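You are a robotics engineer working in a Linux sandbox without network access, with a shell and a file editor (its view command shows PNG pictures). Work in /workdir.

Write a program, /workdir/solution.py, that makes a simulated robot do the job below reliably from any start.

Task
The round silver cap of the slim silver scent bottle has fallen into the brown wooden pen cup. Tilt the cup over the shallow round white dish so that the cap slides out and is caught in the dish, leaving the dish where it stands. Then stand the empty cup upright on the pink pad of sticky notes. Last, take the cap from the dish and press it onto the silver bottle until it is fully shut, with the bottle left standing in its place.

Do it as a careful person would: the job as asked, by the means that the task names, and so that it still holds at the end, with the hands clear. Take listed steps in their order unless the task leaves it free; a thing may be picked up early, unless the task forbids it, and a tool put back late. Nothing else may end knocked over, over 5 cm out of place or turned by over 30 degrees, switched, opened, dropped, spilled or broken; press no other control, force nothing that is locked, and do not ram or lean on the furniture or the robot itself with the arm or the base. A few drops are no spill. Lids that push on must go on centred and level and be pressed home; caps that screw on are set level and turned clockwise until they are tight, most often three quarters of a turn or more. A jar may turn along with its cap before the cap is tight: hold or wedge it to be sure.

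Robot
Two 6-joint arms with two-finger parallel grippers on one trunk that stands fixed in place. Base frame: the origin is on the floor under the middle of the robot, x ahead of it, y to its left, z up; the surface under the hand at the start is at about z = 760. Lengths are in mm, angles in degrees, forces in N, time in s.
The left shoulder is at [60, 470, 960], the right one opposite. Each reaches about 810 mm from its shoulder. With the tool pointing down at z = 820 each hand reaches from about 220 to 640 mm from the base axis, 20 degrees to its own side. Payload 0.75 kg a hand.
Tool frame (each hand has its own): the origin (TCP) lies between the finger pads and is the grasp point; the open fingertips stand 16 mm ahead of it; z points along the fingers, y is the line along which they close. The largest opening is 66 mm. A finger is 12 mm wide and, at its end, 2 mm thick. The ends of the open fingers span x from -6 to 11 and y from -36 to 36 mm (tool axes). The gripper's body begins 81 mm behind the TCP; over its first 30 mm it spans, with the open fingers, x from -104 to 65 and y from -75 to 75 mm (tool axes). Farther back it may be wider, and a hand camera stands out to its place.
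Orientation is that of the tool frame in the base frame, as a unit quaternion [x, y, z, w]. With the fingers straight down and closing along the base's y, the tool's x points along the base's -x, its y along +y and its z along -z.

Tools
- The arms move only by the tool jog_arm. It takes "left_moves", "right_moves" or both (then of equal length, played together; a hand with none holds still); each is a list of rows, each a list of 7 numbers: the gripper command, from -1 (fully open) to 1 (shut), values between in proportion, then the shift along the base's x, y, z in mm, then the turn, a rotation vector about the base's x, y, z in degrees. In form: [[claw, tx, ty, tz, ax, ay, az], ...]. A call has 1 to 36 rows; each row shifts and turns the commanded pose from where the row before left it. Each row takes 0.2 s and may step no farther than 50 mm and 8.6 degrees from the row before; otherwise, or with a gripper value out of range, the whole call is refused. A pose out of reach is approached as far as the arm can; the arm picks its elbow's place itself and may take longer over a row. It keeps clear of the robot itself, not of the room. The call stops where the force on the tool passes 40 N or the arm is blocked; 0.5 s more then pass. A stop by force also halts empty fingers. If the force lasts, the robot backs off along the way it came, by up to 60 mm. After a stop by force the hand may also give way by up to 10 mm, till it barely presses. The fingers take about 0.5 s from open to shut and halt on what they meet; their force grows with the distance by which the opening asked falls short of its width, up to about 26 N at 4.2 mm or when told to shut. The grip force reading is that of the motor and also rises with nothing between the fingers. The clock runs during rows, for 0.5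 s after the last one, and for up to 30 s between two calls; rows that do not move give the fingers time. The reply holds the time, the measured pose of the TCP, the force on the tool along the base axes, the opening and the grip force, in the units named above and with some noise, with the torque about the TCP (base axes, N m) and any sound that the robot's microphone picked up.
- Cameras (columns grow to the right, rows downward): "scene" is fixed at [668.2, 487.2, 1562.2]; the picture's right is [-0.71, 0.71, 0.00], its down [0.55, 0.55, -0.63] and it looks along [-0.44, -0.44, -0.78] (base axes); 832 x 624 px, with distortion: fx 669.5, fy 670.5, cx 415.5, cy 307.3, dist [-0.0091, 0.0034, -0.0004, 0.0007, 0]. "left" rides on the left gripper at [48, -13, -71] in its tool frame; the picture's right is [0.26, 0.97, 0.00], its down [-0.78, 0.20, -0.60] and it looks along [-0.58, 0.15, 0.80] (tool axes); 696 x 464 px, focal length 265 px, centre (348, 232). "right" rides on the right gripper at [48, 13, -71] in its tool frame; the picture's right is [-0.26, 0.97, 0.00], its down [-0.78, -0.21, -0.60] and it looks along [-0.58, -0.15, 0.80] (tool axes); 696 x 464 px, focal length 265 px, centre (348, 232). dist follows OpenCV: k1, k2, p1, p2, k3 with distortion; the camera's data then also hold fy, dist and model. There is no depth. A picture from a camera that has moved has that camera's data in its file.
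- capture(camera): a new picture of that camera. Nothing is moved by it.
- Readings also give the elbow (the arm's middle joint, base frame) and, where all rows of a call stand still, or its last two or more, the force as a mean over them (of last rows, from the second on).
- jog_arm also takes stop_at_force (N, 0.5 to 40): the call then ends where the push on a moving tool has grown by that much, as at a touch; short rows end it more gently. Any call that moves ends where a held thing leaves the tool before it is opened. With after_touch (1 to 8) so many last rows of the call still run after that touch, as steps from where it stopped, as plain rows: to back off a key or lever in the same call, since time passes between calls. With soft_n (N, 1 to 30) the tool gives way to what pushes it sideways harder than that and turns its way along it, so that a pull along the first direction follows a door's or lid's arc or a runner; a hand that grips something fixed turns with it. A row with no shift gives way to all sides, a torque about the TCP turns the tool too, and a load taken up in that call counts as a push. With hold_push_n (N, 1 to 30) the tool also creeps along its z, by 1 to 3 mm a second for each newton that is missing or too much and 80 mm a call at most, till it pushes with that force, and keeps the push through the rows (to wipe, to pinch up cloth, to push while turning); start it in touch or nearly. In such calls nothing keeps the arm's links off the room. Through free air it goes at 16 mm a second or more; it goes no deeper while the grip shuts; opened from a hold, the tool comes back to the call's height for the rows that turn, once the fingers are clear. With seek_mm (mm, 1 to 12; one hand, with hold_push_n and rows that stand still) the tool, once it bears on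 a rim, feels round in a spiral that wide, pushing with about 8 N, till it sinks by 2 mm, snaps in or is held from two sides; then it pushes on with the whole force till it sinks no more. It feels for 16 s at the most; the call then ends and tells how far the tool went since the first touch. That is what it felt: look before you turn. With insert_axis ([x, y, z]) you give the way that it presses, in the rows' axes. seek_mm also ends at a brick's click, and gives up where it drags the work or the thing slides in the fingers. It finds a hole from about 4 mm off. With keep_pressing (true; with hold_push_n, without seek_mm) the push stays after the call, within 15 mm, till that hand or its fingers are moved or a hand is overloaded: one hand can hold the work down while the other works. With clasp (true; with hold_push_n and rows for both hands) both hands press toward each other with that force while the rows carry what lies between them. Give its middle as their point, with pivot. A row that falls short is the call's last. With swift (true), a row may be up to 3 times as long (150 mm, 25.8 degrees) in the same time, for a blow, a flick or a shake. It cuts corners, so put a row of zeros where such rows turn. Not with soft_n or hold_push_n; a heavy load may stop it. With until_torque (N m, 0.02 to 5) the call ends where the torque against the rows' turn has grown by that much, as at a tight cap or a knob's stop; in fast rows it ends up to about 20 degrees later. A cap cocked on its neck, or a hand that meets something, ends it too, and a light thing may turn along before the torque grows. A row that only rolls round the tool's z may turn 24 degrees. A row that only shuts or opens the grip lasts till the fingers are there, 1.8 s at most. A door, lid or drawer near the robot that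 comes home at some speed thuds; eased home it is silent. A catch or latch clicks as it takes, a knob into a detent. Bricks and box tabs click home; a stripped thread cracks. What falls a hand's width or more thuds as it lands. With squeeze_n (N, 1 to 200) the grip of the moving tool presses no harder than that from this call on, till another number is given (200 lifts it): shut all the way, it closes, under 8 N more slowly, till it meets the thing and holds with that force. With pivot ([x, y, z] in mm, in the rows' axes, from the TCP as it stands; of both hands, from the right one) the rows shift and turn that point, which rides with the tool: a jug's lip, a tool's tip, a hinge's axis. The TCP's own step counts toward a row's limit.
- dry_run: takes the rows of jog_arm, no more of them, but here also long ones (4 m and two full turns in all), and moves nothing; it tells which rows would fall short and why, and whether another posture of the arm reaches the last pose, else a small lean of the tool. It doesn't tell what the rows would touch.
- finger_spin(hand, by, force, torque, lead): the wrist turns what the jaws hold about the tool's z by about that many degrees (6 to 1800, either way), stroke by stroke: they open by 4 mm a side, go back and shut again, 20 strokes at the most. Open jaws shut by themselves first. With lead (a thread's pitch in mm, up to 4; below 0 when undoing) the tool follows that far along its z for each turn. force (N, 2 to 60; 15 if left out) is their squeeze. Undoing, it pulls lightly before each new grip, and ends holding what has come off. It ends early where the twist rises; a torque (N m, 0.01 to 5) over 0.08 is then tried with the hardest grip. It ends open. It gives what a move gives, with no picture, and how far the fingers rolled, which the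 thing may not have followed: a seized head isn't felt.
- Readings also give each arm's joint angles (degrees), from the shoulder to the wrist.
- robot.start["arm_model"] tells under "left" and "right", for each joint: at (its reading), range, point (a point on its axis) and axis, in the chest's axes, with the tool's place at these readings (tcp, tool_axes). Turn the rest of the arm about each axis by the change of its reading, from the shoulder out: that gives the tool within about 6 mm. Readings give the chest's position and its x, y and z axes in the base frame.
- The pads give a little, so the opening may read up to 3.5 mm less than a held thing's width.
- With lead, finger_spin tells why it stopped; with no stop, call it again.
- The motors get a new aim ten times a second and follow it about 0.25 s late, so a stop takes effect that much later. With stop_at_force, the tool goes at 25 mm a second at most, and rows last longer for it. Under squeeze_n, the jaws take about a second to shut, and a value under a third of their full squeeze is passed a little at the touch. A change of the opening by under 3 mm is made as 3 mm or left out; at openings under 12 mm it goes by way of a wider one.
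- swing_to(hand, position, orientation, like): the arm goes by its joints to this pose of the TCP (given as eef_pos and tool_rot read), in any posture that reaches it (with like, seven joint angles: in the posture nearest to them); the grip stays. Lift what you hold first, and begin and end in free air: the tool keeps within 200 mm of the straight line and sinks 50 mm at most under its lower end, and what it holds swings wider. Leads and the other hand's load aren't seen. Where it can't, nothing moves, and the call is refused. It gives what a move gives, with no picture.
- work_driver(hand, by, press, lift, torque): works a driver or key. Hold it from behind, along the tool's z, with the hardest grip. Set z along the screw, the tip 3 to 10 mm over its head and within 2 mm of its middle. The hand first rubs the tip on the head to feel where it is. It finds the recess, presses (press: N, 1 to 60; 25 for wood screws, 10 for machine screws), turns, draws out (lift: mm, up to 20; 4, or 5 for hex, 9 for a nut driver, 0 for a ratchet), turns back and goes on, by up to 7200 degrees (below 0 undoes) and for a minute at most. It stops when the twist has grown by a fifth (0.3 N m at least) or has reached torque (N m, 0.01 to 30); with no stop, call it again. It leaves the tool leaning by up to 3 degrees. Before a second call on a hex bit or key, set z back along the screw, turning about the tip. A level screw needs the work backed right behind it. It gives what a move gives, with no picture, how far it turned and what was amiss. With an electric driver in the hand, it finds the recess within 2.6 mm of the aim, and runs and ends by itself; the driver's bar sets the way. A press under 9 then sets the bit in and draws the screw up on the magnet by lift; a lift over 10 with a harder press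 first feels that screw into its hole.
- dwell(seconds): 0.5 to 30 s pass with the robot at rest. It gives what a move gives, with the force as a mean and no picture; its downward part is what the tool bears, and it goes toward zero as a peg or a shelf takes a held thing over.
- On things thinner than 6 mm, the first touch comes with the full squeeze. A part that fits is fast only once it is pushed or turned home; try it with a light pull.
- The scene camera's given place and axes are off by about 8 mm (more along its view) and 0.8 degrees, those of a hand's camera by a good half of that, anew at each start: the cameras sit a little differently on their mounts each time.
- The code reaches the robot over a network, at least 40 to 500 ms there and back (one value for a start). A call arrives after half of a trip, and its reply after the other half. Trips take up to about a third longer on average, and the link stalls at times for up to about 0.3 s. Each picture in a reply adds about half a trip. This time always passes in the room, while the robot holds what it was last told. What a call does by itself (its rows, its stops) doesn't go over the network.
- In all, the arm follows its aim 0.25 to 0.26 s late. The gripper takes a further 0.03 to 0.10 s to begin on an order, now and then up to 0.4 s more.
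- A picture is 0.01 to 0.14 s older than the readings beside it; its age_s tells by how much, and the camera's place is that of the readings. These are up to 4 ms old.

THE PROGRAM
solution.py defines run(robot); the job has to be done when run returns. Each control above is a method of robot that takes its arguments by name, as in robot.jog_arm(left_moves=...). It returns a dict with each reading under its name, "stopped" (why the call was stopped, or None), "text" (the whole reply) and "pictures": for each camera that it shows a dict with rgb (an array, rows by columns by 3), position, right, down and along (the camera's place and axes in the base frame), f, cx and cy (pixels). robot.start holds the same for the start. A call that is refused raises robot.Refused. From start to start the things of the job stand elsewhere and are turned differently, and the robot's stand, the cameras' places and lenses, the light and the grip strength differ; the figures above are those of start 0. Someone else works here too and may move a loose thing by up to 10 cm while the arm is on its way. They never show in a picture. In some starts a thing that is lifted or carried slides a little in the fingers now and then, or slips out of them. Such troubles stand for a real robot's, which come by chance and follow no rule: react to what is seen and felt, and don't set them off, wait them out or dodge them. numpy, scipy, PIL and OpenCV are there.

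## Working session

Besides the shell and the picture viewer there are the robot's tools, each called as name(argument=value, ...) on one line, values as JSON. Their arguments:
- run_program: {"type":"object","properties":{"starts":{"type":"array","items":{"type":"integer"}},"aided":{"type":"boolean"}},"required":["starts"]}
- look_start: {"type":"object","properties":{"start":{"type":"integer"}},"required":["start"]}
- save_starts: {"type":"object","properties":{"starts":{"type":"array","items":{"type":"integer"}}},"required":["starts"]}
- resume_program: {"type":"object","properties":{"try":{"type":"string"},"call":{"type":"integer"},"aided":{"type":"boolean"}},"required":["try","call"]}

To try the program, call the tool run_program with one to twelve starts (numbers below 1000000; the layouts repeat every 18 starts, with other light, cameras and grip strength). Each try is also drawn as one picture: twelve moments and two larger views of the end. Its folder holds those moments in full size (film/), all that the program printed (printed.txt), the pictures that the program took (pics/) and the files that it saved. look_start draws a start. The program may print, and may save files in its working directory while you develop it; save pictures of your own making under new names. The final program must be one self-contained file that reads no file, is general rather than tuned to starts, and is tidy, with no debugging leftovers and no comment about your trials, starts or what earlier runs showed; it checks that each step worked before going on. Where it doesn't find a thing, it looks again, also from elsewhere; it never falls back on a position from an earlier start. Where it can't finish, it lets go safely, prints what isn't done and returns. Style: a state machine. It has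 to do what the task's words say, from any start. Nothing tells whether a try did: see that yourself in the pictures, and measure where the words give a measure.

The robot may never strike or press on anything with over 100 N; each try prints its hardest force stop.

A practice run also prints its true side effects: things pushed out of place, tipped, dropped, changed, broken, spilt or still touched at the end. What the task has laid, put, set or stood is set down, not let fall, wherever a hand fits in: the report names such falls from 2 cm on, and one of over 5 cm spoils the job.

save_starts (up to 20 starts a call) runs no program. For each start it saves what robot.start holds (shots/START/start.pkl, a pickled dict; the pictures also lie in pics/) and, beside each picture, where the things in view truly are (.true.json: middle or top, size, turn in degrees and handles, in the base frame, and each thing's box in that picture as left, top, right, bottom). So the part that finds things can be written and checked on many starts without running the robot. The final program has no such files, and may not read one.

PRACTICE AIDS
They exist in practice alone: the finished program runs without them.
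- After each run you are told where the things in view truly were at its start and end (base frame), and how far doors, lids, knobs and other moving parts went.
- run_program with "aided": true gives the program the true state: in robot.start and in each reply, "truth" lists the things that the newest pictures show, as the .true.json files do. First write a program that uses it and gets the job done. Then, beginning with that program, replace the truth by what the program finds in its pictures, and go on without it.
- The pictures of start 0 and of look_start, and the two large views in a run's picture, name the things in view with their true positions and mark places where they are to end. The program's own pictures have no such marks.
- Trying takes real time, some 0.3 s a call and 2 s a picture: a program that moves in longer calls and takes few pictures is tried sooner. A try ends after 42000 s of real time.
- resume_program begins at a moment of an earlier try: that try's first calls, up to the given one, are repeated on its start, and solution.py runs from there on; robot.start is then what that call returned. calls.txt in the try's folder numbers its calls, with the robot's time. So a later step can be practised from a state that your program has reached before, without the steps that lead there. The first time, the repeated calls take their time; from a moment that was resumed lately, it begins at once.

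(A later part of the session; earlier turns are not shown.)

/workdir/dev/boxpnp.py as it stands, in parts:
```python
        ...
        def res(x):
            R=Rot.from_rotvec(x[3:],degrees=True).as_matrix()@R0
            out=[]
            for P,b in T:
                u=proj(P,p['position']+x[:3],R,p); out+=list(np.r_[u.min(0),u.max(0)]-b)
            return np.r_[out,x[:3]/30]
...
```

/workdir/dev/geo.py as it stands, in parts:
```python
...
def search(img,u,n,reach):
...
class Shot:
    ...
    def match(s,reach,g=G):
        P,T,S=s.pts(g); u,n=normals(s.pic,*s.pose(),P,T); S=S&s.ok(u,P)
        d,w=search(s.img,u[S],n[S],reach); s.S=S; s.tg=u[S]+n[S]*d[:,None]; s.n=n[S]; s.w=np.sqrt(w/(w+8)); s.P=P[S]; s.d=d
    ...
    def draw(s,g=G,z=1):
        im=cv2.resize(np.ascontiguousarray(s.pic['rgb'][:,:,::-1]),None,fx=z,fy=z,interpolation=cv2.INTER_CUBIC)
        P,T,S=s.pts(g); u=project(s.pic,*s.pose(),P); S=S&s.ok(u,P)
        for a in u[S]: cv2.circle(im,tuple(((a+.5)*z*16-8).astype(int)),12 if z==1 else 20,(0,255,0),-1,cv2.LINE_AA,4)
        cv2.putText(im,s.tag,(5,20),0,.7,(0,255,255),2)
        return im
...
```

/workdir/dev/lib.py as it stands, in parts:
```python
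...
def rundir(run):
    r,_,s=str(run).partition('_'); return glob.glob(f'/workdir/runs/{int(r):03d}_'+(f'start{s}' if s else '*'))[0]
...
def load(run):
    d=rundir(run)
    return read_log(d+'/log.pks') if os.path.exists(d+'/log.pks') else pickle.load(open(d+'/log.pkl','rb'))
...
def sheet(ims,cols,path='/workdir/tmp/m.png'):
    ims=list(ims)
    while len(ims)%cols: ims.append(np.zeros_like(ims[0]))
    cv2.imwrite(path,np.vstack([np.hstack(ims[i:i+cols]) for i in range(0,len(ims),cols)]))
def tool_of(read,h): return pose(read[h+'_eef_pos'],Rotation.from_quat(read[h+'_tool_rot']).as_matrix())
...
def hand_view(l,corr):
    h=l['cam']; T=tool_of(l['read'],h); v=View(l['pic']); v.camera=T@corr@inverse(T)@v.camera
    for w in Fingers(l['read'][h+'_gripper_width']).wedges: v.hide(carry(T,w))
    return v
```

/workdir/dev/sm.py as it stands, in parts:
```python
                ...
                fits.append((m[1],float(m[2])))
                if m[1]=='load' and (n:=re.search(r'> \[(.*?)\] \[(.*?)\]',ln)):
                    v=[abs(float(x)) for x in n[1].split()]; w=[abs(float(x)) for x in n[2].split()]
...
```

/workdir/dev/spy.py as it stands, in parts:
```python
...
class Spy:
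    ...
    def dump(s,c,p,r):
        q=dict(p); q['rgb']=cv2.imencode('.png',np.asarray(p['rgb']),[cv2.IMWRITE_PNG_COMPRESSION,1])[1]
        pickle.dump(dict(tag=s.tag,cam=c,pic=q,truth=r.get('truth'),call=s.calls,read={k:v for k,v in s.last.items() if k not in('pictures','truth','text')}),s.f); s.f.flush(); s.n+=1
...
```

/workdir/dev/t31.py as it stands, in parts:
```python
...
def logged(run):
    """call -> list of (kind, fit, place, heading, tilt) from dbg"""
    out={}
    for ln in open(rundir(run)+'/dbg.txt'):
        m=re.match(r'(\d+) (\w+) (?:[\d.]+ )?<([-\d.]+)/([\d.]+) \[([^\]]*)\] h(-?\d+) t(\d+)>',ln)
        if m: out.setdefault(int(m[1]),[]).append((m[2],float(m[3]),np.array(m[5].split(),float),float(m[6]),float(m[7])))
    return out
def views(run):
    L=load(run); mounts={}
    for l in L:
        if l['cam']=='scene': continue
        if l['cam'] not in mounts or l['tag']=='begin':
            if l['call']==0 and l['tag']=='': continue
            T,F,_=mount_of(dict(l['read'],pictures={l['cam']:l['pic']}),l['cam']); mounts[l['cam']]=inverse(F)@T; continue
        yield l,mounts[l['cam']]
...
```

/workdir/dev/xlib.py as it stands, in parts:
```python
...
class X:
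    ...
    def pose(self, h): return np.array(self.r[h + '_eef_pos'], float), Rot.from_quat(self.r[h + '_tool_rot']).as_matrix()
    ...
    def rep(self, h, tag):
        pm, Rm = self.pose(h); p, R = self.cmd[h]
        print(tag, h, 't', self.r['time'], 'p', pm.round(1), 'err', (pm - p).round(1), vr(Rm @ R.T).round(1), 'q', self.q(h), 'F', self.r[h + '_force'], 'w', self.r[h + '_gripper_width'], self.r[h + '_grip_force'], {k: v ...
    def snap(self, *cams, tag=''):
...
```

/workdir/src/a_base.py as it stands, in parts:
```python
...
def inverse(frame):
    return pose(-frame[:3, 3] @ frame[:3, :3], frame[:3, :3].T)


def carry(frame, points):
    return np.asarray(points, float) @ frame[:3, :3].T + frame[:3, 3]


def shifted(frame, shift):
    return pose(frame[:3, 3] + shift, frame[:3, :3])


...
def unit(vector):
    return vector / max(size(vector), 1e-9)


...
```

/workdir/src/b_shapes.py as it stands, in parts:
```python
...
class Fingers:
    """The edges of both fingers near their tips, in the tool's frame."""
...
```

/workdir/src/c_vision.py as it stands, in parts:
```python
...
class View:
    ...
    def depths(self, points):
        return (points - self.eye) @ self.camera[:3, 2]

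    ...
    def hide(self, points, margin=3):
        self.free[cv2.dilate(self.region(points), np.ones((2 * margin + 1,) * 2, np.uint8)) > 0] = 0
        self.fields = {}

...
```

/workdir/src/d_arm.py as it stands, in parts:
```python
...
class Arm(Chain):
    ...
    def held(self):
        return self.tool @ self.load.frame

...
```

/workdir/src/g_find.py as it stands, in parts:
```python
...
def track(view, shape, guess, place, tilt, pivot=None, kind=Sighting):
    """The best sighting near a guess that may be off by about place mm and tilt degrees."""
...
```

View /workdir/tmp/m.png

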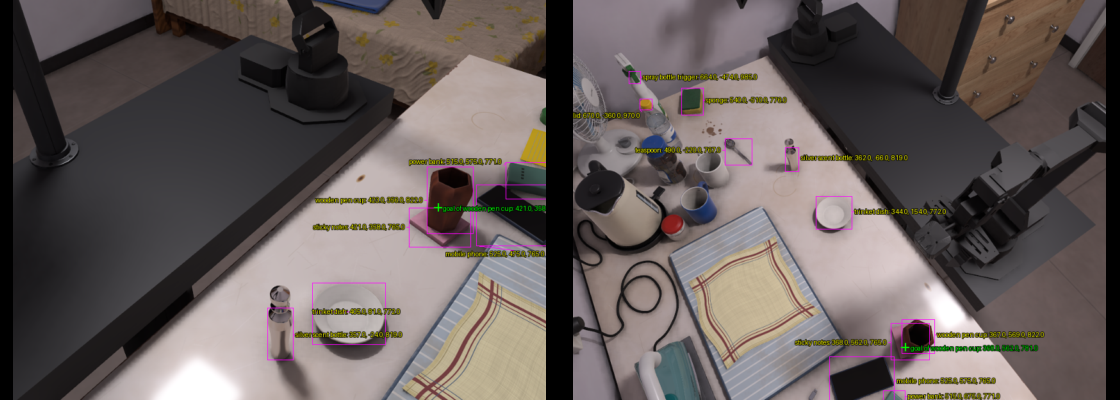

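```bash
cd /workdir; ls -la runs/*/log.pk* | awk '{print $5/1e6, $9}' | tail -20; python3 - <<'E'
import re,glob,numpy as np
rows=[]
for f in sorted(glob.glob('runs/0[45]*/dbg.txt')):
    st=None
    for ln in open(f):
        if ln.startswith('--'): st=ln.split()[1]
        m=re.match(r'(\d+) cross <([\d.]+)/([\d.]+) .*?> <([\d.]+)/([\d.]+) .*?> (\S+)',ln)
        if m: rows.append((f,st,*map(float,m.groups())))
for st in ('bring_cap_over','hook_cap','level_cap','lift_cap_off'):
    a=np.array([r[3:] for r in rows if r[1]==st])
    print(st,len(a))
    for k,n in enumerate(('capfit','capshare','botfit','botshare','err')):
        print('  ',n,np.percentile(np.abs(a[:,k]),[0,2,10,50,90,98,100]).round(2))
E
cat dev/t31.py | head -40; cat dev/spy.py
```

```text
23.967 runs/046_start201/log.pks
29.4187 runs/046_start202/log.pks
22.9752 runs/046_start204/log.pks
29.2583 runs/046_start205/log.pks
28.3539 runs/046_start206/log.pks
25.8694 runs/046_start207/log.pks
34.1029 runs/046_start208/log.pks
30.6161 runs/047_start209/log.pks
26.6578 runs/047_start210/log.pks
25.0784 runs/047_start211/log.pks
27.1029 runs/047_start212/log.pks
29.6683 runs/047_start213/log.pks
32.9574 runs/047_start214/log.pks
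27.4205 runs/047_start215/log.pks
28.6176 runs/047_start217/log.pks
34.3276 runs/048_start203/log.pks
20.6893 runs/050_start301/log.pks
31.503 runs/050_start304/log.pks
49.3877 runs/050_start310/log.pks
32.3905 runs/051_start304/log.pks
bring_cap_over 41
   capfit [0.3  0.35 0.4  0.52 0.63 0.65 0.68]
   capshare [0.68 0.7  0.73 0.78 0.81 0.81 0.82]
   botfit [0.45 0.46 0.52 0.58 0.68 0.7  0.72]
   botshare [0.96 0.99 1.   1.   1.   1.   1.  ]
   err [0.03 0.04 0.33 1.63 4.73 6.04 6.14]
hook_cap 127
   capfit [0.31 0.33 0.4  0.54 0.65 0.7  0.7 ]
   capshare [0.62 0.7  0.71 0.77 0.79 0.81 0.82]
   botfit [0.46 0.48 0.51 0.59 0.67 0.71 0.74]
   botshare [0.83 0.87 0.93 1.   1.   1.   1.  ]
   err [0.   0.05 0.15 1.02 2.27 3.47 5.04]
level_cap 25
   capfit [0.33 0.35 0.39 0.57 0.64 0.68 0.7 ]
   capshare [0.52 0.55 0.67 0.75 0.8  0.82 0.83]
   botfit [0.44 0.44 0.48 0.6  0.67 0.77 0.78]
   botshare [0.62 0.64 0.7  0.72 0.74 0.77 0.8 ]
   err [0.12 0.17 0.56 2.07 3.96 7.33 8.03]
lift_cap_off 20
   capfit [0.42 0.43 0.45 0.56 0.69 0.7  0.7 ]
   capshare [0.7  0.71 0.72 0.78 0.79 0.81 0.82]
   botfit [0.51 0.53 0.56 0.61 0.7  0.73 0.73]
   botshare [0.78 0.78 0.79 1.   1.   1.   1.  ]
   err [0.03 0.04 0.07 0.71 2.29 3.86 4.52]
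from lib import *
import re
def logged(run):
    """call -> list of (kind, fit, place, heading, tilt) from dbg"""
    out={}
    for ln in open(rundir(run)+'/dbg.txt'):
        m=re.match(r'(\d+) (\w+) (?:[\d.]+ )?<([-\d.]+)/([\d.]+) \[([^\]]*)\] h(-?\d+) t(\d+)>',ln)
        if m: out.setdefault(int(m[1]),[]).append((m[2],float(m[3]),np.array(m[5].split(),float),float(m[6]),float(m[7])))
    return out
def views(run):
    L=load(run); mounts={}
    for l in L:
        if l['cam']=='scene': continue
        if l['cam'] not in mounts or l['tag']=='begin':
            if l['call']==0 and l['tag']=='': continue
            T,F,_=mount_of(dict(l['read'],pictures={l['cam']:l['pic']}),l['cam']); mounts[l['cam']]=inverse(F)@T; continue
        yield l,mounts[l['cam']]
if __name__=='__main__':
    ims=[]
    for run,calls in (('36_2',(68,94,141,196,201,236,242)),('36_6',None),('36_0',None),('36_8',None)):
        lg=logged(run); k=0
        for l,m in views(run):
            e=[x for x in lg.get(l['call'],[]) if x[0] in('cap','load')]
            if not e or (calls and l['call'] not in calls): continue
            if not calls and l['tag'] not in('take_cap',): continue
            k+=1
            if not calls and k not in(1,4,5): continue
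            v=hand_view(l,m); _,fit,p,h,t=e[0]; f=pose(p,aim(h,t-90)); f=refine([v],CAP,f,Prior(f,1,1),(1.5,1.5))
            c=carry(f,CAP.middle); z=v.depths(c)/265*8
            ims.append(draw(v,[(CAP,f)],c,z,400,400,f"{run} {l['call']} {v.agreement(CAP,f)[0]:.2f}"))
    sheet(ims,4)
"""Wraps the robot so that every call and picture is logged (development only)."""
import pickle,numpy as np,cv2,os
class Spy:
    def __init__(s,robot):
        s._r=robot; s.start=robot.start; s.Refused=robot.Refused; s.truth={}; s.tag=''; s.last=robot.start; s.n=0; s.calls=0; s.f=open('log.pks','wb'); s.g=open('moves.pks','wb'); s.note(robot.start)
        if 'left_eef_pos' in s.start:
            for c,p in s.start.get('pictures',{}).items(): s.dump(c,p,s.start)
    def note(s,r):
        for t in r.get('truth') or []: s.truth[t['name']]=t
    def dump(s,c,p,r):
        q=dict(p); q['rgb']=cv2.imencode('.png',np.asarray(p['rgb']),[cv2.IMWRITE_PNG_COMPRESSION,1])[1]
        pickle.dump(dict(tag=s.tag,cam=c,pic=q,truth=r.get('truth'),call=s.calls,read={k:v for k,v in s.last.items() if k not in('pictures','truth','text')}),s.f); s.f.flush(); s.n+=1
    def __getattr__(s,name):
        def f(**kw):
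            try: r=getattr(s._r,name)(**kw)
            except s.Refused as e:
                print('   [REFUSED',name,e,np.round(kw.get('like',0),1),']'); raise
            s.note(r); s.calls+=1
            if name=='capture': s.dump(kw['camera'],r['pictures'][kw['camera']],r)
            elif 'left_eef_pos' in r:
                s.last=r; pickle.dump(dict(call=s.calls,tag=s.tag,name=name,kw=kw,read={k:v for k,v in r.items() if k not in('pictures','truth','text')}),s.g); s.g.flush()
            snd=[l for l in r['text'].split('\n') if any(w in l.lower() for w in('sound','heard','click','thud','microph'))]
            if snd or r.get('stopped'): print('   [call',s.calls,name,r.get('stopped'),snd,']')
            return r
        return f
def read_log(path):
    out=[]
    with open(path,'rb') as f:
        while True:
            try: l=pickle.load(f)
            except Exception: break
            l['pic']['rgb']=cv2.imdecode(l['pic']['rgb'],1); out.append(l)
    return out
```

```bash
cd /workdir/dev; cat > t94.py <<'E'
from t31 import *
import collections
res=collections.defaultdict(list); ims=[]
for d in sorted(glob.glob('/workdir/runs/0[45]*/log.pks')):
    run=d.split('/')[-2].replace('start','')
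    lg=logged(run); held=None
    for l,m in views(run):
        for e in lg.get(l['call'],[]):
            if e[0]=='load': held=e; holder=l['cam']
            if e[0]!='cross': continue
            true=pose(e[2],aim(e[3],e[4]-90)); T=shifted(tool_of(l['read'],holder),e[2]-held[2])
            row=[]
            for off in (0,-14,14):
                v=hand_view(l,m); side=unit(np.cross(e[2]-v.eye,UP))
                f=[carry(shifted(T,side*off),w) for w in Fingers(l['read'][holder+'_gripper_width']).wedges]
                v.hide(min(f,key=lambda w:v.depths(w[0])),2)
                g=shifted(true,side*off)
                n=track(v,CAP,g,2.5,2,pivot=np.zeros(3))
                ws=[track(v,CAP,shifted(g,side*s),2.5,2,pivot=np.zeros(3)) for s in (-16,-8,8,16)]
                w=max(ws,key=lambda s:s.merit)
                row+= [n.merit,(n.frame[:3,3]-e[2])@side,w.merit,(w.frame[:3,3]-e[2])@side]
                if off==0 and l['tag']=='level_cap' and len(ims)<8: ims.append(draw(v,[],e[2],3,300,300,run))
            res[l['tag']].append(row)
sheet(ims,4)
pickle.dump(dict(res),open('/workdir/tmp/t94.pkl','wb'))
for k,a in res.items():
    a=np.array(a); print(k,len(a))
    for mg in (0.03,0.06,0.1):
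        fa=((a[:,2]>a[:,0]+mg)&(abs(a[:,3])>6)).mean()
        det=[((a[:,j+2]>a[:,j]+mg)&(abs(a[:,j+3])<5)).mean() for j in (4,8)]
        print('  margin',mg,'false',fa.round(3),'detect',np.round(det,2))
    print('  merit true',np.percentile(a[:,0],[2,10,50]).round(2),'wrong',np.percentile(np.r_[a[:,4],a[:,8]],[50,90,98]).round(2))
E
time python3 t94.py
```

```text
bring_cap_over 38
  margin 0.03 false 0.0 detect [0.95 0.95]
  margin 0.06 false 0.0 detect [0.95 0.95]
  margin 0.1 false 0.0 detect [0.95 0.95]
  merit true [0.29 0.34 0.46] wrong [0.14 0.23 0.31]
hook_cap 97
  margin 0.03 false 0.0 detect [0.98 0.99]
  margin 0.06 false 0.0 detect [0.95 0.99]
  margin 0.1 false 0.0 detect [0.95 0.98]
  merit true [0.32 0.35 0.47] wrong [0.16 0.25 0.29]
lift_cap_off 9
  margin 0.03 false 0.0 detect [1. 1.]
  margin 0.06 false 0.0 detect [1. 1.]
  margin 0.1 false 0.0 detect [1. 1.]
  merit true [0.42 0.43 0.49] wrong [0.14 0.24 0.26]
level_cap 24
  margin 0.03 false 0.042 detect [0.96 0.96]
  margin 0.06 false 0.0 detect [0.96 0.96]
  margin 0.1 false 0.0 detect [0.96 0.96]
  merit true [0.39 0.4  0.49] wrong [0.17 0.26 0.29]
real	3m21.019s
user	3m19.453s
sys	0m1.210s
```

View /workdir/tmp/m.png

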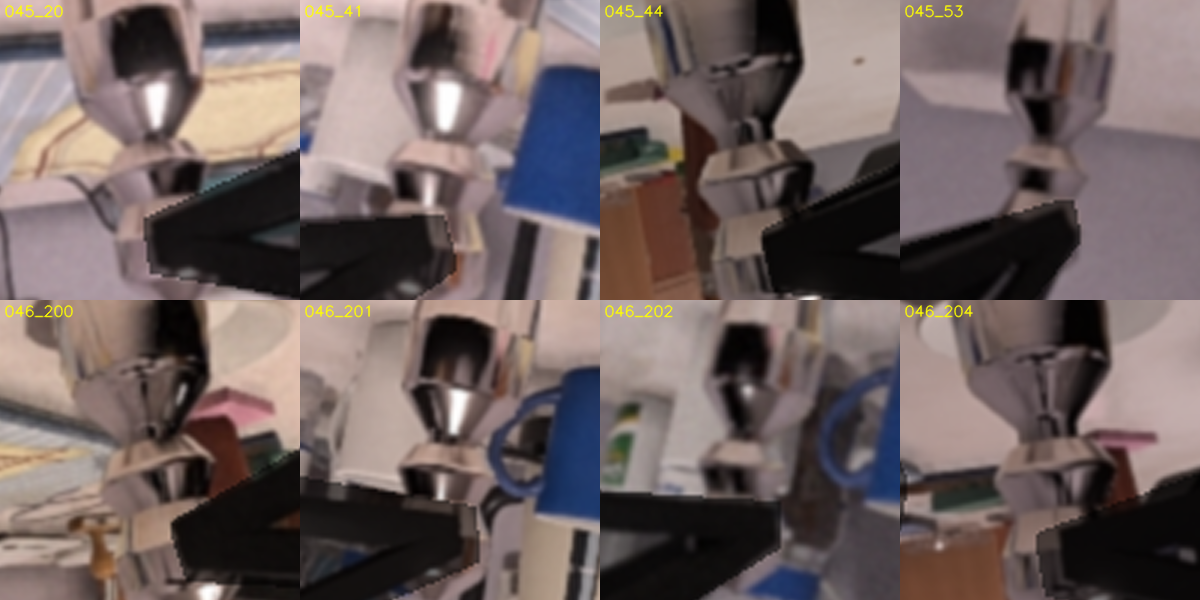

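```bash
cd /workdir/dev; cat > t95.py <<'E'
from t31 import *
P=r'<([-\d.]+)/([\d.]+) \[([^\]]*)\] h(-?\d+) t(\d+)>'
def po(g): return pose(np.array(g[2].split(),float),aim(float(g[3]),float(g[4])-90))
for d in sorted(glob.glob('/workdir/runs/0[45]*/log.pks')):
    run=d.split('/')[-2].replace('start',''); eyes={l['call']:np.array(l['pic']['position']) for l in load(run) if l['tag']=='level_cap'}
    out=[run]
    for ln in open(rundir(run)+'/dbg.txt'):
        w=ln.split()
        if w and w[0].isdigit() and int(w[0]) in eyes:
            e=eyes[int(w[0])]; g=re.findall(P,ln)
            if w[1]=='bottle':
                f=re.search(r'> \[(.*?)\]',ln)
                if f: f=np.array(f[1].split(),float); s=unit(np.cross(po(g[0])[:3,3]-e,UP)); out.append(f'H {g[0][0]}/{g[0][1]} across {f@s:.1f} depth {f@np.cross(UP,s):.1f} z {f[2]}')
            if w[1]=='cross':
                c,b=po(g[0]),po(g[1]); s=unit(np.cross(b[:3,3]-e,UP)); f=c[:3,3]-carry(b,UP*NECK); r=unit(c[:3,3]-e)
                out.append(f'W across {f@s:.1f} z {(f-r*(f@np.cross(UP,s))/(r@np.cross(UP,s)))[2]:.1f} | '+ln.split('|')[1].strip())
    print(*out)
E
python3 t95.py
```

```text
040_60
041_23
041_25
041_50
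041_61
041_63
043_101
043_13
043_14
043_141
043_16
043_21
043_26
043_29
043_35
044_15
044_21
044_33
044_35
044_44
044_53
045_20 H 0.59/0.39 across -0.8 depth -0.9 z -12.0 W across -0.6 z -10.0 | [  1.   1. 108.] t0 b1
045_41 H 0.58/0.54 across -2.3 depth -1.8 z -10.9 W across -0.9 z -10.7 | [ -1.   6. 107.] t5 b5
045_44 H 0.55/0.45 across -0.3 depth -2.8 z -9.2 W across -0.1 z -9.0 | [ -1.   1. 110.] t1 b0
045_53 H 0.86/0.53 across -0.4 depth -1.2 z -8.7 W across -0.3 z -10.4 | [  0.   1. 109.] t1 b0
046_200 H 0.50/0.45 across 0.0 depth -0.9 z -10.2 W across 0.2 z -9.7 | [  1.   0. 108.] t4 b2
046_201 H 0.51/0.53 across -1.0 depth -8.5 z -9.9 W across 0.3 z -10.4 | [  2.   0. 108.] t5 b1
046_202 H 0.53/0.52 across -0.7 depth 3.7 z -9.6 W across -0.6 z -8.1 | [  2.   1. 109.] t8 b1
046_204 H 0.49/0.52 across 2.2 depth -1.4 z -8.8 W across -0.5 z -7.8 | [ -1.  -2. 111.] t1 b1
046_205 H 0.62/0.49 across 1.7 depth 0.0 z -9.7 W across -0.5 z -9.8 | [ -1.  -2. 108.] t5 b3
046_206 H 0.52/0.46 across -0.0 depth -6.7 z -12.2 W across -0.6 z -10.0 | [  0.   2. 108.] t1 b2
046_207 H 0.67/0.51 across -0.3 depth -3.6 z -8.4 W across 0.6 z -8.1 | [ -1.  -1. 111.] t1 b0
046_208 H 0.63/0.43 across 0.9 depth -1.6 z -11.9 W across 0.9 z -10.4 | [  0.   0. 108.] t1 b0
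047_209 H 0.71/0.45 across 0.3 depth -1.2 z -10.8 W across 1.5 z -9.8 | [ -2.   1. 109.] t1 b2
047_210 H 0.71/0.48 across -1.3 depth -0.9 z -10.4 W across -0.2 z -9.5 | [  0.   0. 109.] t1 b0
047_211 H 0.44/0.52 across -0.4 depth 3.6 z -9.1 W across -0.8 z -9.8 | [  1.  -1. 109.] t7 b0
047_212 H 0.43/0.49 across 1.5 depth -13.2 z -6.9 W across -7.1 z -7.5 | [ -2.   1. 113.] t1 b1
047_213 H 0.70/0.45 across 0.5 depth -2.4 z -7.6 W across -1.3 z -7.7 | [  0.  -1. 111.] t2 b0
047_214 H 0.52/0.51 across 0.4 depth 0.4 z -11.1 W across 1.8 z -10.8 | [  2.  -3. 108.] t1 b3
047_215 H 0.51/0.57 across 1.6 depth 2.5 z -7.5 W across -0.2 z -7.5 | [ -2.  -2. 111.] t4 b3
047_217 H 0.74/0.45 across -0.4 depth -2.7 z -13.7 W across -1.2 z -14.0 | [ -3.   1. 105.] t0 b4
048_203 H 0.53/0.50 across -2.5 depth 0.1 z -7.9 W across -0.4 z -8.4 | [ -1.   2. 108.] t5 b4
050_301 H 0.65/0.53 across -0.2 depth 1.9 z -9.8 W across -2.6 z -10.5 | [  2.   0. 109.] t7 b2
050_304 H 0.62/0.53 across 0.1 depth -3.4 z -8.7 W across 0.5 z -10.1 | [  4.   1. 108.] t12 b2
050_310
051_304 H 0.58/0.43 across 2.4 depth -2.3 z -11.2 W across -2.4 z -11.2 | [ -4.  -2. 108.] t0 b4
```

```bash
cd /workdir/dev; cat > t96.py <<'E'
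from t31 import *
for d in sorted(glob.glob('/workdir/runs/0[345]*/log.pks')):
    run=d.split('/')[-2].replace('start',''); lg=logged(run); out=[]
    for l in load(run):
        if l['cam']=='scene': continue
        for e in lg.get(l['call'],[]):
            if e[0]=='load' and l['read'][l['cam']+'_gripper_width']<35:
                f=inverse(tool_of(l['read'],l['cam']))@pose(e[2],aim(e[3],e[4]-90))
                p=carry(f,UP*np.linspace(22,31,7)[:,None]); x,z=p[:,0],p[:,2]
                m=np.minimum(16-z,np.minimum(x+2+0.356*(16-z),7.7+0.2*(16-z)-x)).max()
                out.append((m,*carry(f,UP*24)[[0,2]],l['read'][l['cam']+'_gripper_width']))
    if out:
        a=np.array(out); print(run,len(a),'first',a[0].round(1),'worst',a[a[:,0].argmin()].round(1))
E
python3 t96.py; python3 sm.py 50_310; grep -n -A12 "take_cap" ../runs/050_start310/dbg.txt | head -30
```

```text
035_10 25 first [ 1.7  0.9 14.5 23.8] worst [-2.6 -1.6 18.8 23.8]
036_0 6 first [ 4.4  1.9 12.  23.2] worst [ 2.2  2.3 14.9 23. ]
036_6 6 first [ 6.7  2.9  8.1 23.7] worst [ 5.9  2.6  9.5 23.7]
036_8 6 first [ 6.8  3.6  7.8 23.5] worst [ 4.7  5.  11.1 23.2]
037_11 6 first [ 6.7  1.6  8.7 23.5] worst [ 6.7  1.6  8.7 23.5]
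037_12 6 first [ 7.   3.4  7.8 23.8] worst [ 7.   3.4  7.8 23.8]
037_17 12 first [ 4.8  3.5 10.8 24. ] worst [ 3.9  1.9 12.1 23.6]
037_2 11 first [ 5.9  1.3 10.3 23.9] worst [ 4.2  3.7 11.8 23.8]
037_3 11 first [ 6.2  1.4  8.6 23.5] worst [ 2.9  2.5 13.1 23.7]
038_19 6 first [ 5.8  1.   9.7 23.2] worst [ 5.8  1.   9.7 23.2]
038_22 6 first [ 5.5  3.6 11.  23.1] worst [ 5.2  3.3 11.4 23.1]
038_25 14 first [ 6.3  2.7  9.  23.2] worst [ 6.2  1.9  9.7 23.2]
038_27 6 first [ 1.3  4.1 16.6 23.1] worst [ 0.9  4.7 17.2 22.9]
038_31 6 first [ 6.6  3.1  8.9 23.5] worst [ 2.9  9.4 13.4 23.1]
038_32 11 first [ 6.6  2.2  9.1 23.5] worst [ 4.2  4.1 12.2 23.5]
038_33 17 first [ 5.1  2.4 11.  24. ] worst [ 5.1  2.4 11.  24. ]
038_34 2 first [-4.6 16.1 15.5 21.6] worst [-6.8 19.7  7.5 21.3]
039_23 10 first [ 6.2  1.8  9.7 23.7] worst [-0.8  5.7 17.7 23.1]
039_25 6 first [ 6.6  2.9  8.8 23.2] worst [ 6.6  2.9  8.8 23.2]
039_32 6 first [ 7.2  3.5  6.1 23.5] worst [ 6.8  4.   6.6 23.5]
039_34 6 first [ 5.8  4.  11.2 23.5] worst [ 4.5  4.1 12.9 23. ]
040_60 10 first [ 3.8  3.2 12.2 23.7] worst [ 3.7  4.5 12.3 23.3]
041_23 6 first [ 6.2  1.2  8.7 23.1] worst [ 5.1  0.6 10.  23.1]
041_25 10 first [ 6.6  2.6  7.5 23.6] worst [ 6.   1.3  9.8 23.6]
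041_50 10 first [ 4.6  2.7 11.6 23.8] worst [ 4.4  4.  11.6 23.7]
043_101 6 first [ 6.5  1.9  9.4 23.8] worst [ 5.9  2.6  9.7 23.5]
043_13 6 first [ 6.2  2.4  8.9 23.2] worst [ 6.   2.5  9.2 23.2]
043_14 6 first [ 5.   0.2 10.8 23.8] worst [ 3.   4.7 13.4 23. ]
043_141 6 first [ 4.1  2.6 11.9 23.8] worst [ 3.4  3.  12.6 23.8]
043_16 10 first [ 4.6  3.1 11.4 23.3] worst [ 4.6  3.1 11.4 23.3]
043_26 10 first [ 6.7  3.9  8.  23.6] worst [ 6.5  4.2  7.4 23.6]
043_29 10 first [ 6.6  3.5  6.8 23.4] worst [ 2.8  3.5 13.3 23.4]
043_35 18 first [ 6.7  2.3  7.8 23.3] worst [ 3.6  4.3 12.6 23.6]
044_15 10 first [ 6.9  2.8  7.9 23.8] worst [ 3.3  2.1 12.7 23.3]
044_21 10 first [ 6.6  4.2  7.5 23.5] worst [ 4.5  1.5 11.5 23.7]
044_33 10 first [ 5.2  3.4 10.3 24. ] worst [ 5.2  3.3 10.4 24. ]
044_35 14 first [ 6.9  3.2  8.1 23.6] worst [ 0.3  1.5 22.2 23.1]
044_44 6 first [ 1.4  1.6 14.6 23.6] worst [-1.5 -1.1 17.7 23.6]
044_53 18 first [ 6.   1.2  8.5 23.9] worst [ 3.7  2.7 12.6 23.6]
045_20 11 first [ 3.   3.2 13.1 23.9] worst [ 3.   3.2 13.1 23.9]
045_41 7 first [ 5.9  1.2  9.5 23.7] worst [ 5.9  1.2  9.4 23.4]
045_44 11 first [ 4.4  2.9 12.3 23.2] worst [ 3.5  3.1 13.9 23.2]
045_53 15 first [ 5.4  0.8  9.1 23.6] worst [ 5.   0.5  9.5 23.6]
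046_200 19 first [ 4.3  3.  11.7 23.7] worst [ 2.1  2.8 14.  23.7]
046_201 7 first [ 6.5  2.6  8.3 23.8] worst [ 6.5  2.6  8.3 23.8]
046_202 11 first [ 7.1  2.2  7.3 23.4] worst [ 5.2  0.2 10.2 23.4]
046_204 7 first [ 7.   3.4  7.2 23.4] worst [ 6.9  3.6  7.2 23.4]
046_205 7 first [ 6.6  3.7  8.  23.2] worst [ 6.3  2.6  8.9 23.2]
046_206 11 first [ 7.3  3.4  7.8 23.5] worst [ 5.9  1.7  9.6 23.5]
046_207 7 first [ 5.3  1.6 10.7 23.1] worst [ 5.3  1.6 10.7 23.1]
046_208 7 first [ 7.   3.4  7.4 23.8] worst [ 6.2  2.8  9.5 23.8]
047_209 11 first [ 3.9  2.1 12.1 23.5] worst [ 3.6  2.  12.4 23.5]
047_210 11 first [ 7.3  3.3  8.4 23.4] worst [ 5.2  3.1 10.8 23.8]
047_211 7 first [ 6.5  2.9  9.  24. ] worst [ 3.3  0.8 12.6 24. ]
047_212 7 first [ 6.2  2.4  8.9 24.2] worst [ 5.9  2.6  9.8 23.6]
047_213 11 first [ 5.9  2.5 10.3 24.8] worst [ 5.3  3.  10.5 23.7]
047_214 7 first [ 4.1  2.8 12.2 23. ] worst [ 3.8  2.7 12.4 23. ]
047_215 11 first [ 6.7  2.8  7.6 23. ] worst [ 3.5  1.8 12.8 23. ]
047_217 11 first [ 7.6  3.4  7.2 23.3] worst [ 5.2  1.  10.6 23.8]
048_203 7 first [ 5.4  2.6 10.8 23.1] worst [ 5.   2.  10.8 23.1]
050_301 7 first [ 6.8  3.2  8.9 23.4] worst [ 3.6  2.3 12.6 23.4]
050_304 16 first [ 4.2  1.8 12.2 24.1] worst [ 0.8  0.7 15.8 23.2]
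050_310 1 first [-0.8 -1.5 17.2 23.1] worst [-0.8 -1.5 17.2 23.1]
051_304 11 first [ 6.9  3.4  8.  23.4] worst [ 6.2  2.9  9.4 23.2]
050_start310: [l e111. s8 p35] TAKE_CUP@10 (cup1.09 load1.10) [l e80. s4 p-10] (load1.08) POUR@33 <thud@42> (load1.08) g0.83 [l e139. s11 p35] (load1.14) STAND_CUP@52 (load1.04 pad1.17 stood1.24) FIND_CAP@66 [r e90. s42 p85] (dish0.84 cap0.62) [r e102. s0 p66] TAKE_CAP@73 SLID9/1@85 (cap0.45 load0.56) [r e115. s56 p24] <pped@86> !!Setback in reach_bottle: the right arm was stopped (stopped in row 22  RECOVER@86 FIND_CAP@88 [r e89. s42 p85] (dish0.86) [r e110. s25 p58] (dish0.93) [r e81. s43 p85] (dish0.88) SEARCH_TABLE@98 g0.17 !!Setback in search_table: the cap is nowhere to be seen. RECOVER@100 FIND_CAP@101 [l e86. s20 p45] (dish0.81) [l e84. s28 p58] (dish0.90) [l e76. s28 p58] (dish0.88) SEARCH_TABLE@111 g0.18 !!Setback in search_table: the cap is nowhere to be seen. RECOVER@113 FIND_CAP@114 [l e76. s28 p58] (dish0.83) [l e82. s20 p45] (dish0.94) [l e69. s25 p58] (dish0.78) SEARCH_TABLE@123 g0.21 !!Setback in search_table: the cap is nowhere to be seen. RECOVER@127 FIND_CAP@128 [r e117. s28 p58] (dish0.90) [r e117. s28 p58] (dish0.92) [r e87. s42 p85] (dish0.80) SEARCH_TABLE@134 g0.22 !!Setback in search_table: the cap is nowhere to be seen. RECOVER@136 FIND_CAP@137 [l e89. s20 p45] (dish0.95) [l e90. s19 p45] (dish0.80) [l e89. s19 p45] (dish0.99) SEARCH_TABLE@143 g0.18 !!Setback in search_table: the cap is nowhere to be seen. RECOVER@145 FIND_CAP@146 [r e84. s43 p85] (dish1.04) [r e132. s19 p45] (dish0.92) [r e120. s20 p45] (dish0.94) SEARCH_TABLE@154 g0.19 !!Setback in search_table: the cap is nowhere to be seen. RECOVER@158 FIND_CAP@159 [l e89. s34 p45] (dish0.86) [l e84. s18 p45] (dish0.93) [l e61. s31 p72] (dish0.86) SEARCH_TABLE@170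 g0.20 !!Setback in search_table: the cap is nowhere to be seen. RECOVER@172 FIND_CAP@173 [r e126. s15 p45] (dish0.76) [r e126. s19 p45] (dish0.97) [r e78. s43 p85] (dish1.11) SEARCH_TABLE@183 g0.20 !!Setback in search_table: the cap is nowhere to be seen. RECOVER@185 FIND_CAP@186 [l e92. s19 p45] (dish1.02) [l e89. s19 p45] (dish0.95) [l e71. s25 p58] (dish0.73) SEARCH_TABLE@192 g0.17 !!Setback in search_table: the cap is nowhere to be seen. RECOVER@194 FIND_CAP@195 [r e108. s31 p72] (dish0.89) [r e120. s20 p45] (dish0.95) [r e116. s28 p58] (dish0.71) SEARCH_TABLE@205 g0.20 !!Setback in search_table: the cap is nowhere to be seen. RECOVER@207 FIND_CAP@208 [l e75. s25 p58] (dish0.90) [l e83. s20 p45] (dish0.86) [l e78. s28 p58] (dish0.89) SEARCH_TABLE@218 g0.20 !!Setback in search_table: the cap is nowhere to be seen. RECOVER@220 FIND_CAP@221 !!Giving up: find_cap has been tried too often. !!Not done: pressing the cap home on the bottle

57:-- take_cap 73 152.3
58-74 cap <0.45/1.00 [393.2 -55.6 786.8] h-120 t91> 1.16 | cap [383.0, -71.0, 780.0] t90
59-74 other <0.44/1.00 [393.3 -55.6 787. ] h-120 t92> 1.14 | 
60-76 cap <0.54/1.00 [395.6 -57.2 786.3] h-121 t92> 1.35 | cap [383.0, -71.0, 780.0] t90
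61-79 cap <0.56/1.00 [395.9 -57.4 786.4] h-121 t91> 1.31 | cap [383.0, -71.0, 780.0] t90
62-81 cap <0.66/1.00 [396.6 -57.8 786.3] h-121 t91> 1.42 | cap [383.0, -71.0, 780.0] t90
63-85 load <0.56/0.74 [396.9 -54.7 813. ] h-122 t92> [-4.4  0.1  8.8] [-0.3  0.9  0.4] 23.10 | cap [385.0, -69.0, 809.0] t89
64--- reach_bottle 85 163.3
65-85 plan right [ 20.  24. 115. -61. -38.  38.] spare 56 pitch 24 heading=57 | 
66-   [call 86 jog_arm stopped in row 22 (right hand): the held thing left the tool; the commanded pose is now the measured one ['heard: thud'] ]
67-Setback in reach_bottle: the right arm was stopped (stopped in row 22 (right hand): the held thing left the tool; the commanded pose is now the measured one).
68--- recover 86 170.2
69--- survey 87 175.2
```

```bash
cd /workdir; ls runs/*/dbg.txt | wc -l; grep -H "^Setback.*\(left the tool\|slipped\)" runs/0[2-5]*/dbg.txt | cut -c1-110; grep -ho "opening=[0-9]*" runs/0[345]*/dbg.txt | sort | uniq -c; grep -H "missed the" runs/0[345]*/dbg.txt | cut -c1-100; python3 - <<'E'
import json,glob
for s in (0,4,7):
    T={t['name']:t for c in('left','right','scene') for t in json.load(open(f'/workdir/shots/{s}/pics/000_{c}.true.json'))['things']}
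    print(s,[(n[:14],[int(v) for v in t['centre'][:2]],[int(v) for v in t.get('size',[])],int(t['foot_top_z'][1])) for n,t in T.items() if 'centre' in t and t['centre'][0]<800])
E
```

```text
108
runs/033_start6/dbg.txt:Setback in reach_dish: the left arm was stopped (stopped in row 7 (left hand): the hel
runs/035_start6/dbg.txt:Setback in reach_bottle: the left arm was stopped (stopped in row 1 (left hand): the h
runs/040_start60/dbg.txt:Setback in reach_pad: the left arm was stopped (stopped in row 15 (left hand): the he
runs/041_start62/dbg.txt:Setback in lay_cap: the cap has slipped out of the fingers.
runs/050_start310/dbg.txt:Setback in reach_bottle: the right arm was stopped (stopped in row 22 (right hand): 
     67 opening=35
     81 opening=42Traceback (most recent call last):
  File "<stdin>", line 4, in <module>
KeyError: 'foot_top_z'
```

```bash
cd /workdir; python3 - <<'E'
import json,glob
for s in (0,4):
    T={t['name']:t for c in('left','right','scene') for t in json.load(open(f'/workdir/shots/{s}/pics/000_{c}.true.json'))['things']}
    print(s,*[f"{n[:14]}{[int(v) for v in t['centre'][:2]]}{[int(v) for v in t.get('size',[])]}".replace(' ','') for n,t in T.items() if 'centre' in t and t['centre'][0]<800])
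E
cd dev; python3 sm.py 35_6 41_62 | cut -c1-1500
```

```text
0 woodenpencup[451,201][77,67,105] trinketdish[405,81][110,110,24] stickynotes[421,358][76,76,10] silverscentb[357,-24][35,35,118] silverbottle[451,201][25,25,38] mug[665,-180][116,78,95] creasedhandke[668,147][] teaspoon[490,-320][140,29,14] tableironing[665,150][480,300,16]
4 woodenpencup[456,66][77,67,105] trinketdish[384,-84][110,110,24] stickynotes[361,178][76,76,10] silverscentb[524,-176][35,35,118] silverbottle[456,66][25,25,38]
035_start6: [l e118. s8 p33] TAKE_CUP@10 (cup1.08 load1.32) [l e99. s4 p-8] (load1.29) POUR@28 <thud@38> (load1.26) g0.93 [l e138. s9 p30] STAND_CUP@48 (load1.09 pad1.19 stood1.18) FIND_CAP@61 [l e70. s39 p85] (dish0.92 cap0.53) [l e56. s-0 p76] TAKE_CAP@67 (cap0.65 load0.73) [l e73. s57 p12] (load0.66 bottle0.68) POST_WATCHER@83 [r e138. s6 p40] (post0.58) (load0.57 bottle0.79 cross0.49) !!Setback in bring_cap_over: the bottle is not where it was. RECOVER@94 [l e73. s57 p12] (load0.54 bottle0.76) POST_WATCHER@109 [r e138. s6 p40] (post0.32) (load0.58 bottle0.13) !!Setback in bring_cap_over: the bottle is not where it was. RECOVER@118 [l e73. s59 p14] (load0.53 bottle0.70) POST_WATCHER@133 [r e122. s23 p40] (post0.53) (load0.53 bottle0.00 cross0.39) !!Setback in bring_cap_over: the bottle is not where it was. RECOVER@143 [l e71. s65 p18] SLID4/1@158 (load0.57 bottle0.74) POST_WATCHER@158 [r e122. s16 p40] (post0.53) (load0.62 bottle0.00 cross0.45) !!Setback in bring_cap_over: the bottle is not where it was. RECOVER@168 [l e71. s70 p18] (load0.59 bottle0.79) POST_WATCHER@183 [r e122. s12 p40] (post0.50) (load0.63 bottle0.00) !!Setback in bring_cap_over: the bottle is not where it was. RECOVER@193 [l e71. s68 p18] SLID7/1@207 (load0.60 bottle0.80) POST_WATCHER@207 [r e122. s13 p40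] (post0.48) (load0.59 bottle0.00) !!Setback in bring_cap_over: the bottle is not where it was. RECOVER@216 [l e72. s68 p17] <pped@230> !!Setback in reach_bottle: the left arm was stopped (stopped in r

041_start62: [l e101. s12 p31] TAKE_CUP@10 (cup1.15 load1.22) [l e95. s4 p-6] (load1.22) POUR@30 (load1.23) g0.87 [l e134. s11 p30] SLID12/5@50 (load1.27) [l e133. s11 p35] (load1.28) STAND_CUP@53 (load1.18 pad0.60 stood1.27) FIND_CAP@63 [l e80. s31 p72] (dish0.92 cap0.54) [l e78. s41 p72] (dish0.87 cap0.34) [l e71. s0 p66] TAKE_CAP@71 (cap0.31) [l e89. s5 p34] TAKE_CAP@76 SLID22/180@90 (cap0.33 load0.87) LAY_CAP@90 [l e62. s8 p68] !!Setback in lay_cap: the cap has slipped out of the fingers. RECOVER@96 FIND_CAP@100 [l e80. s31 p72] (dish0.97) [l e71. s37 p72] (dish0.90) SEARCH_TABLE@104 [l e76. s27 p58] (cap0.20) [l e60. s39 p58] (cap0.91) [l e59. s-0 p59] TAKE_CAP@112 (cap0.86 load0.83) LAY_CAP@123 [l e69. s3 p45] SLID23/45@126 (load0.71 dish0.95) FIND_CAP@139 [l e79. s31 p72] (dish0.96 cap0.60) [l e78. s7 p37] TAKE_CAP@145 (cap0.22) !!Setback in take_cap: the cap is not where it was. RECOVER@150 FIND_CAP@156 [l e79. s31 p72] (dish0.72 cap0.51) [l e72. s39 p72] (dish0.79 cap0.55) [l e80. s1 p54] TAKE_CAP@162 (cap0.27) !!Setback in take_cap: the cap is not where it was. RECOVER@165 FIND_CAP@169 [l e79. s31 p72] (dish0.67 cap0.48) [l e71. s39 p72] (dish0.78 cap0.54) [l e80. s1 p55] TAKE_CAP@175 (cap0.34) !!Setback in take_cap: the cap is not where it was. RECOVER@182 FIND_CAP@186 [l e79. s31 p72] (dish0.72 cap0.52) [l e71. s39 p72] (dish0.78 cap0.38) [l e71. s2 p66] TAKE_CAP@192 (cap0.23) !!Setback in take_cap: the cap is not where it was. RECOVER@193 FIND_CAP@197 [l e79. s31
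```

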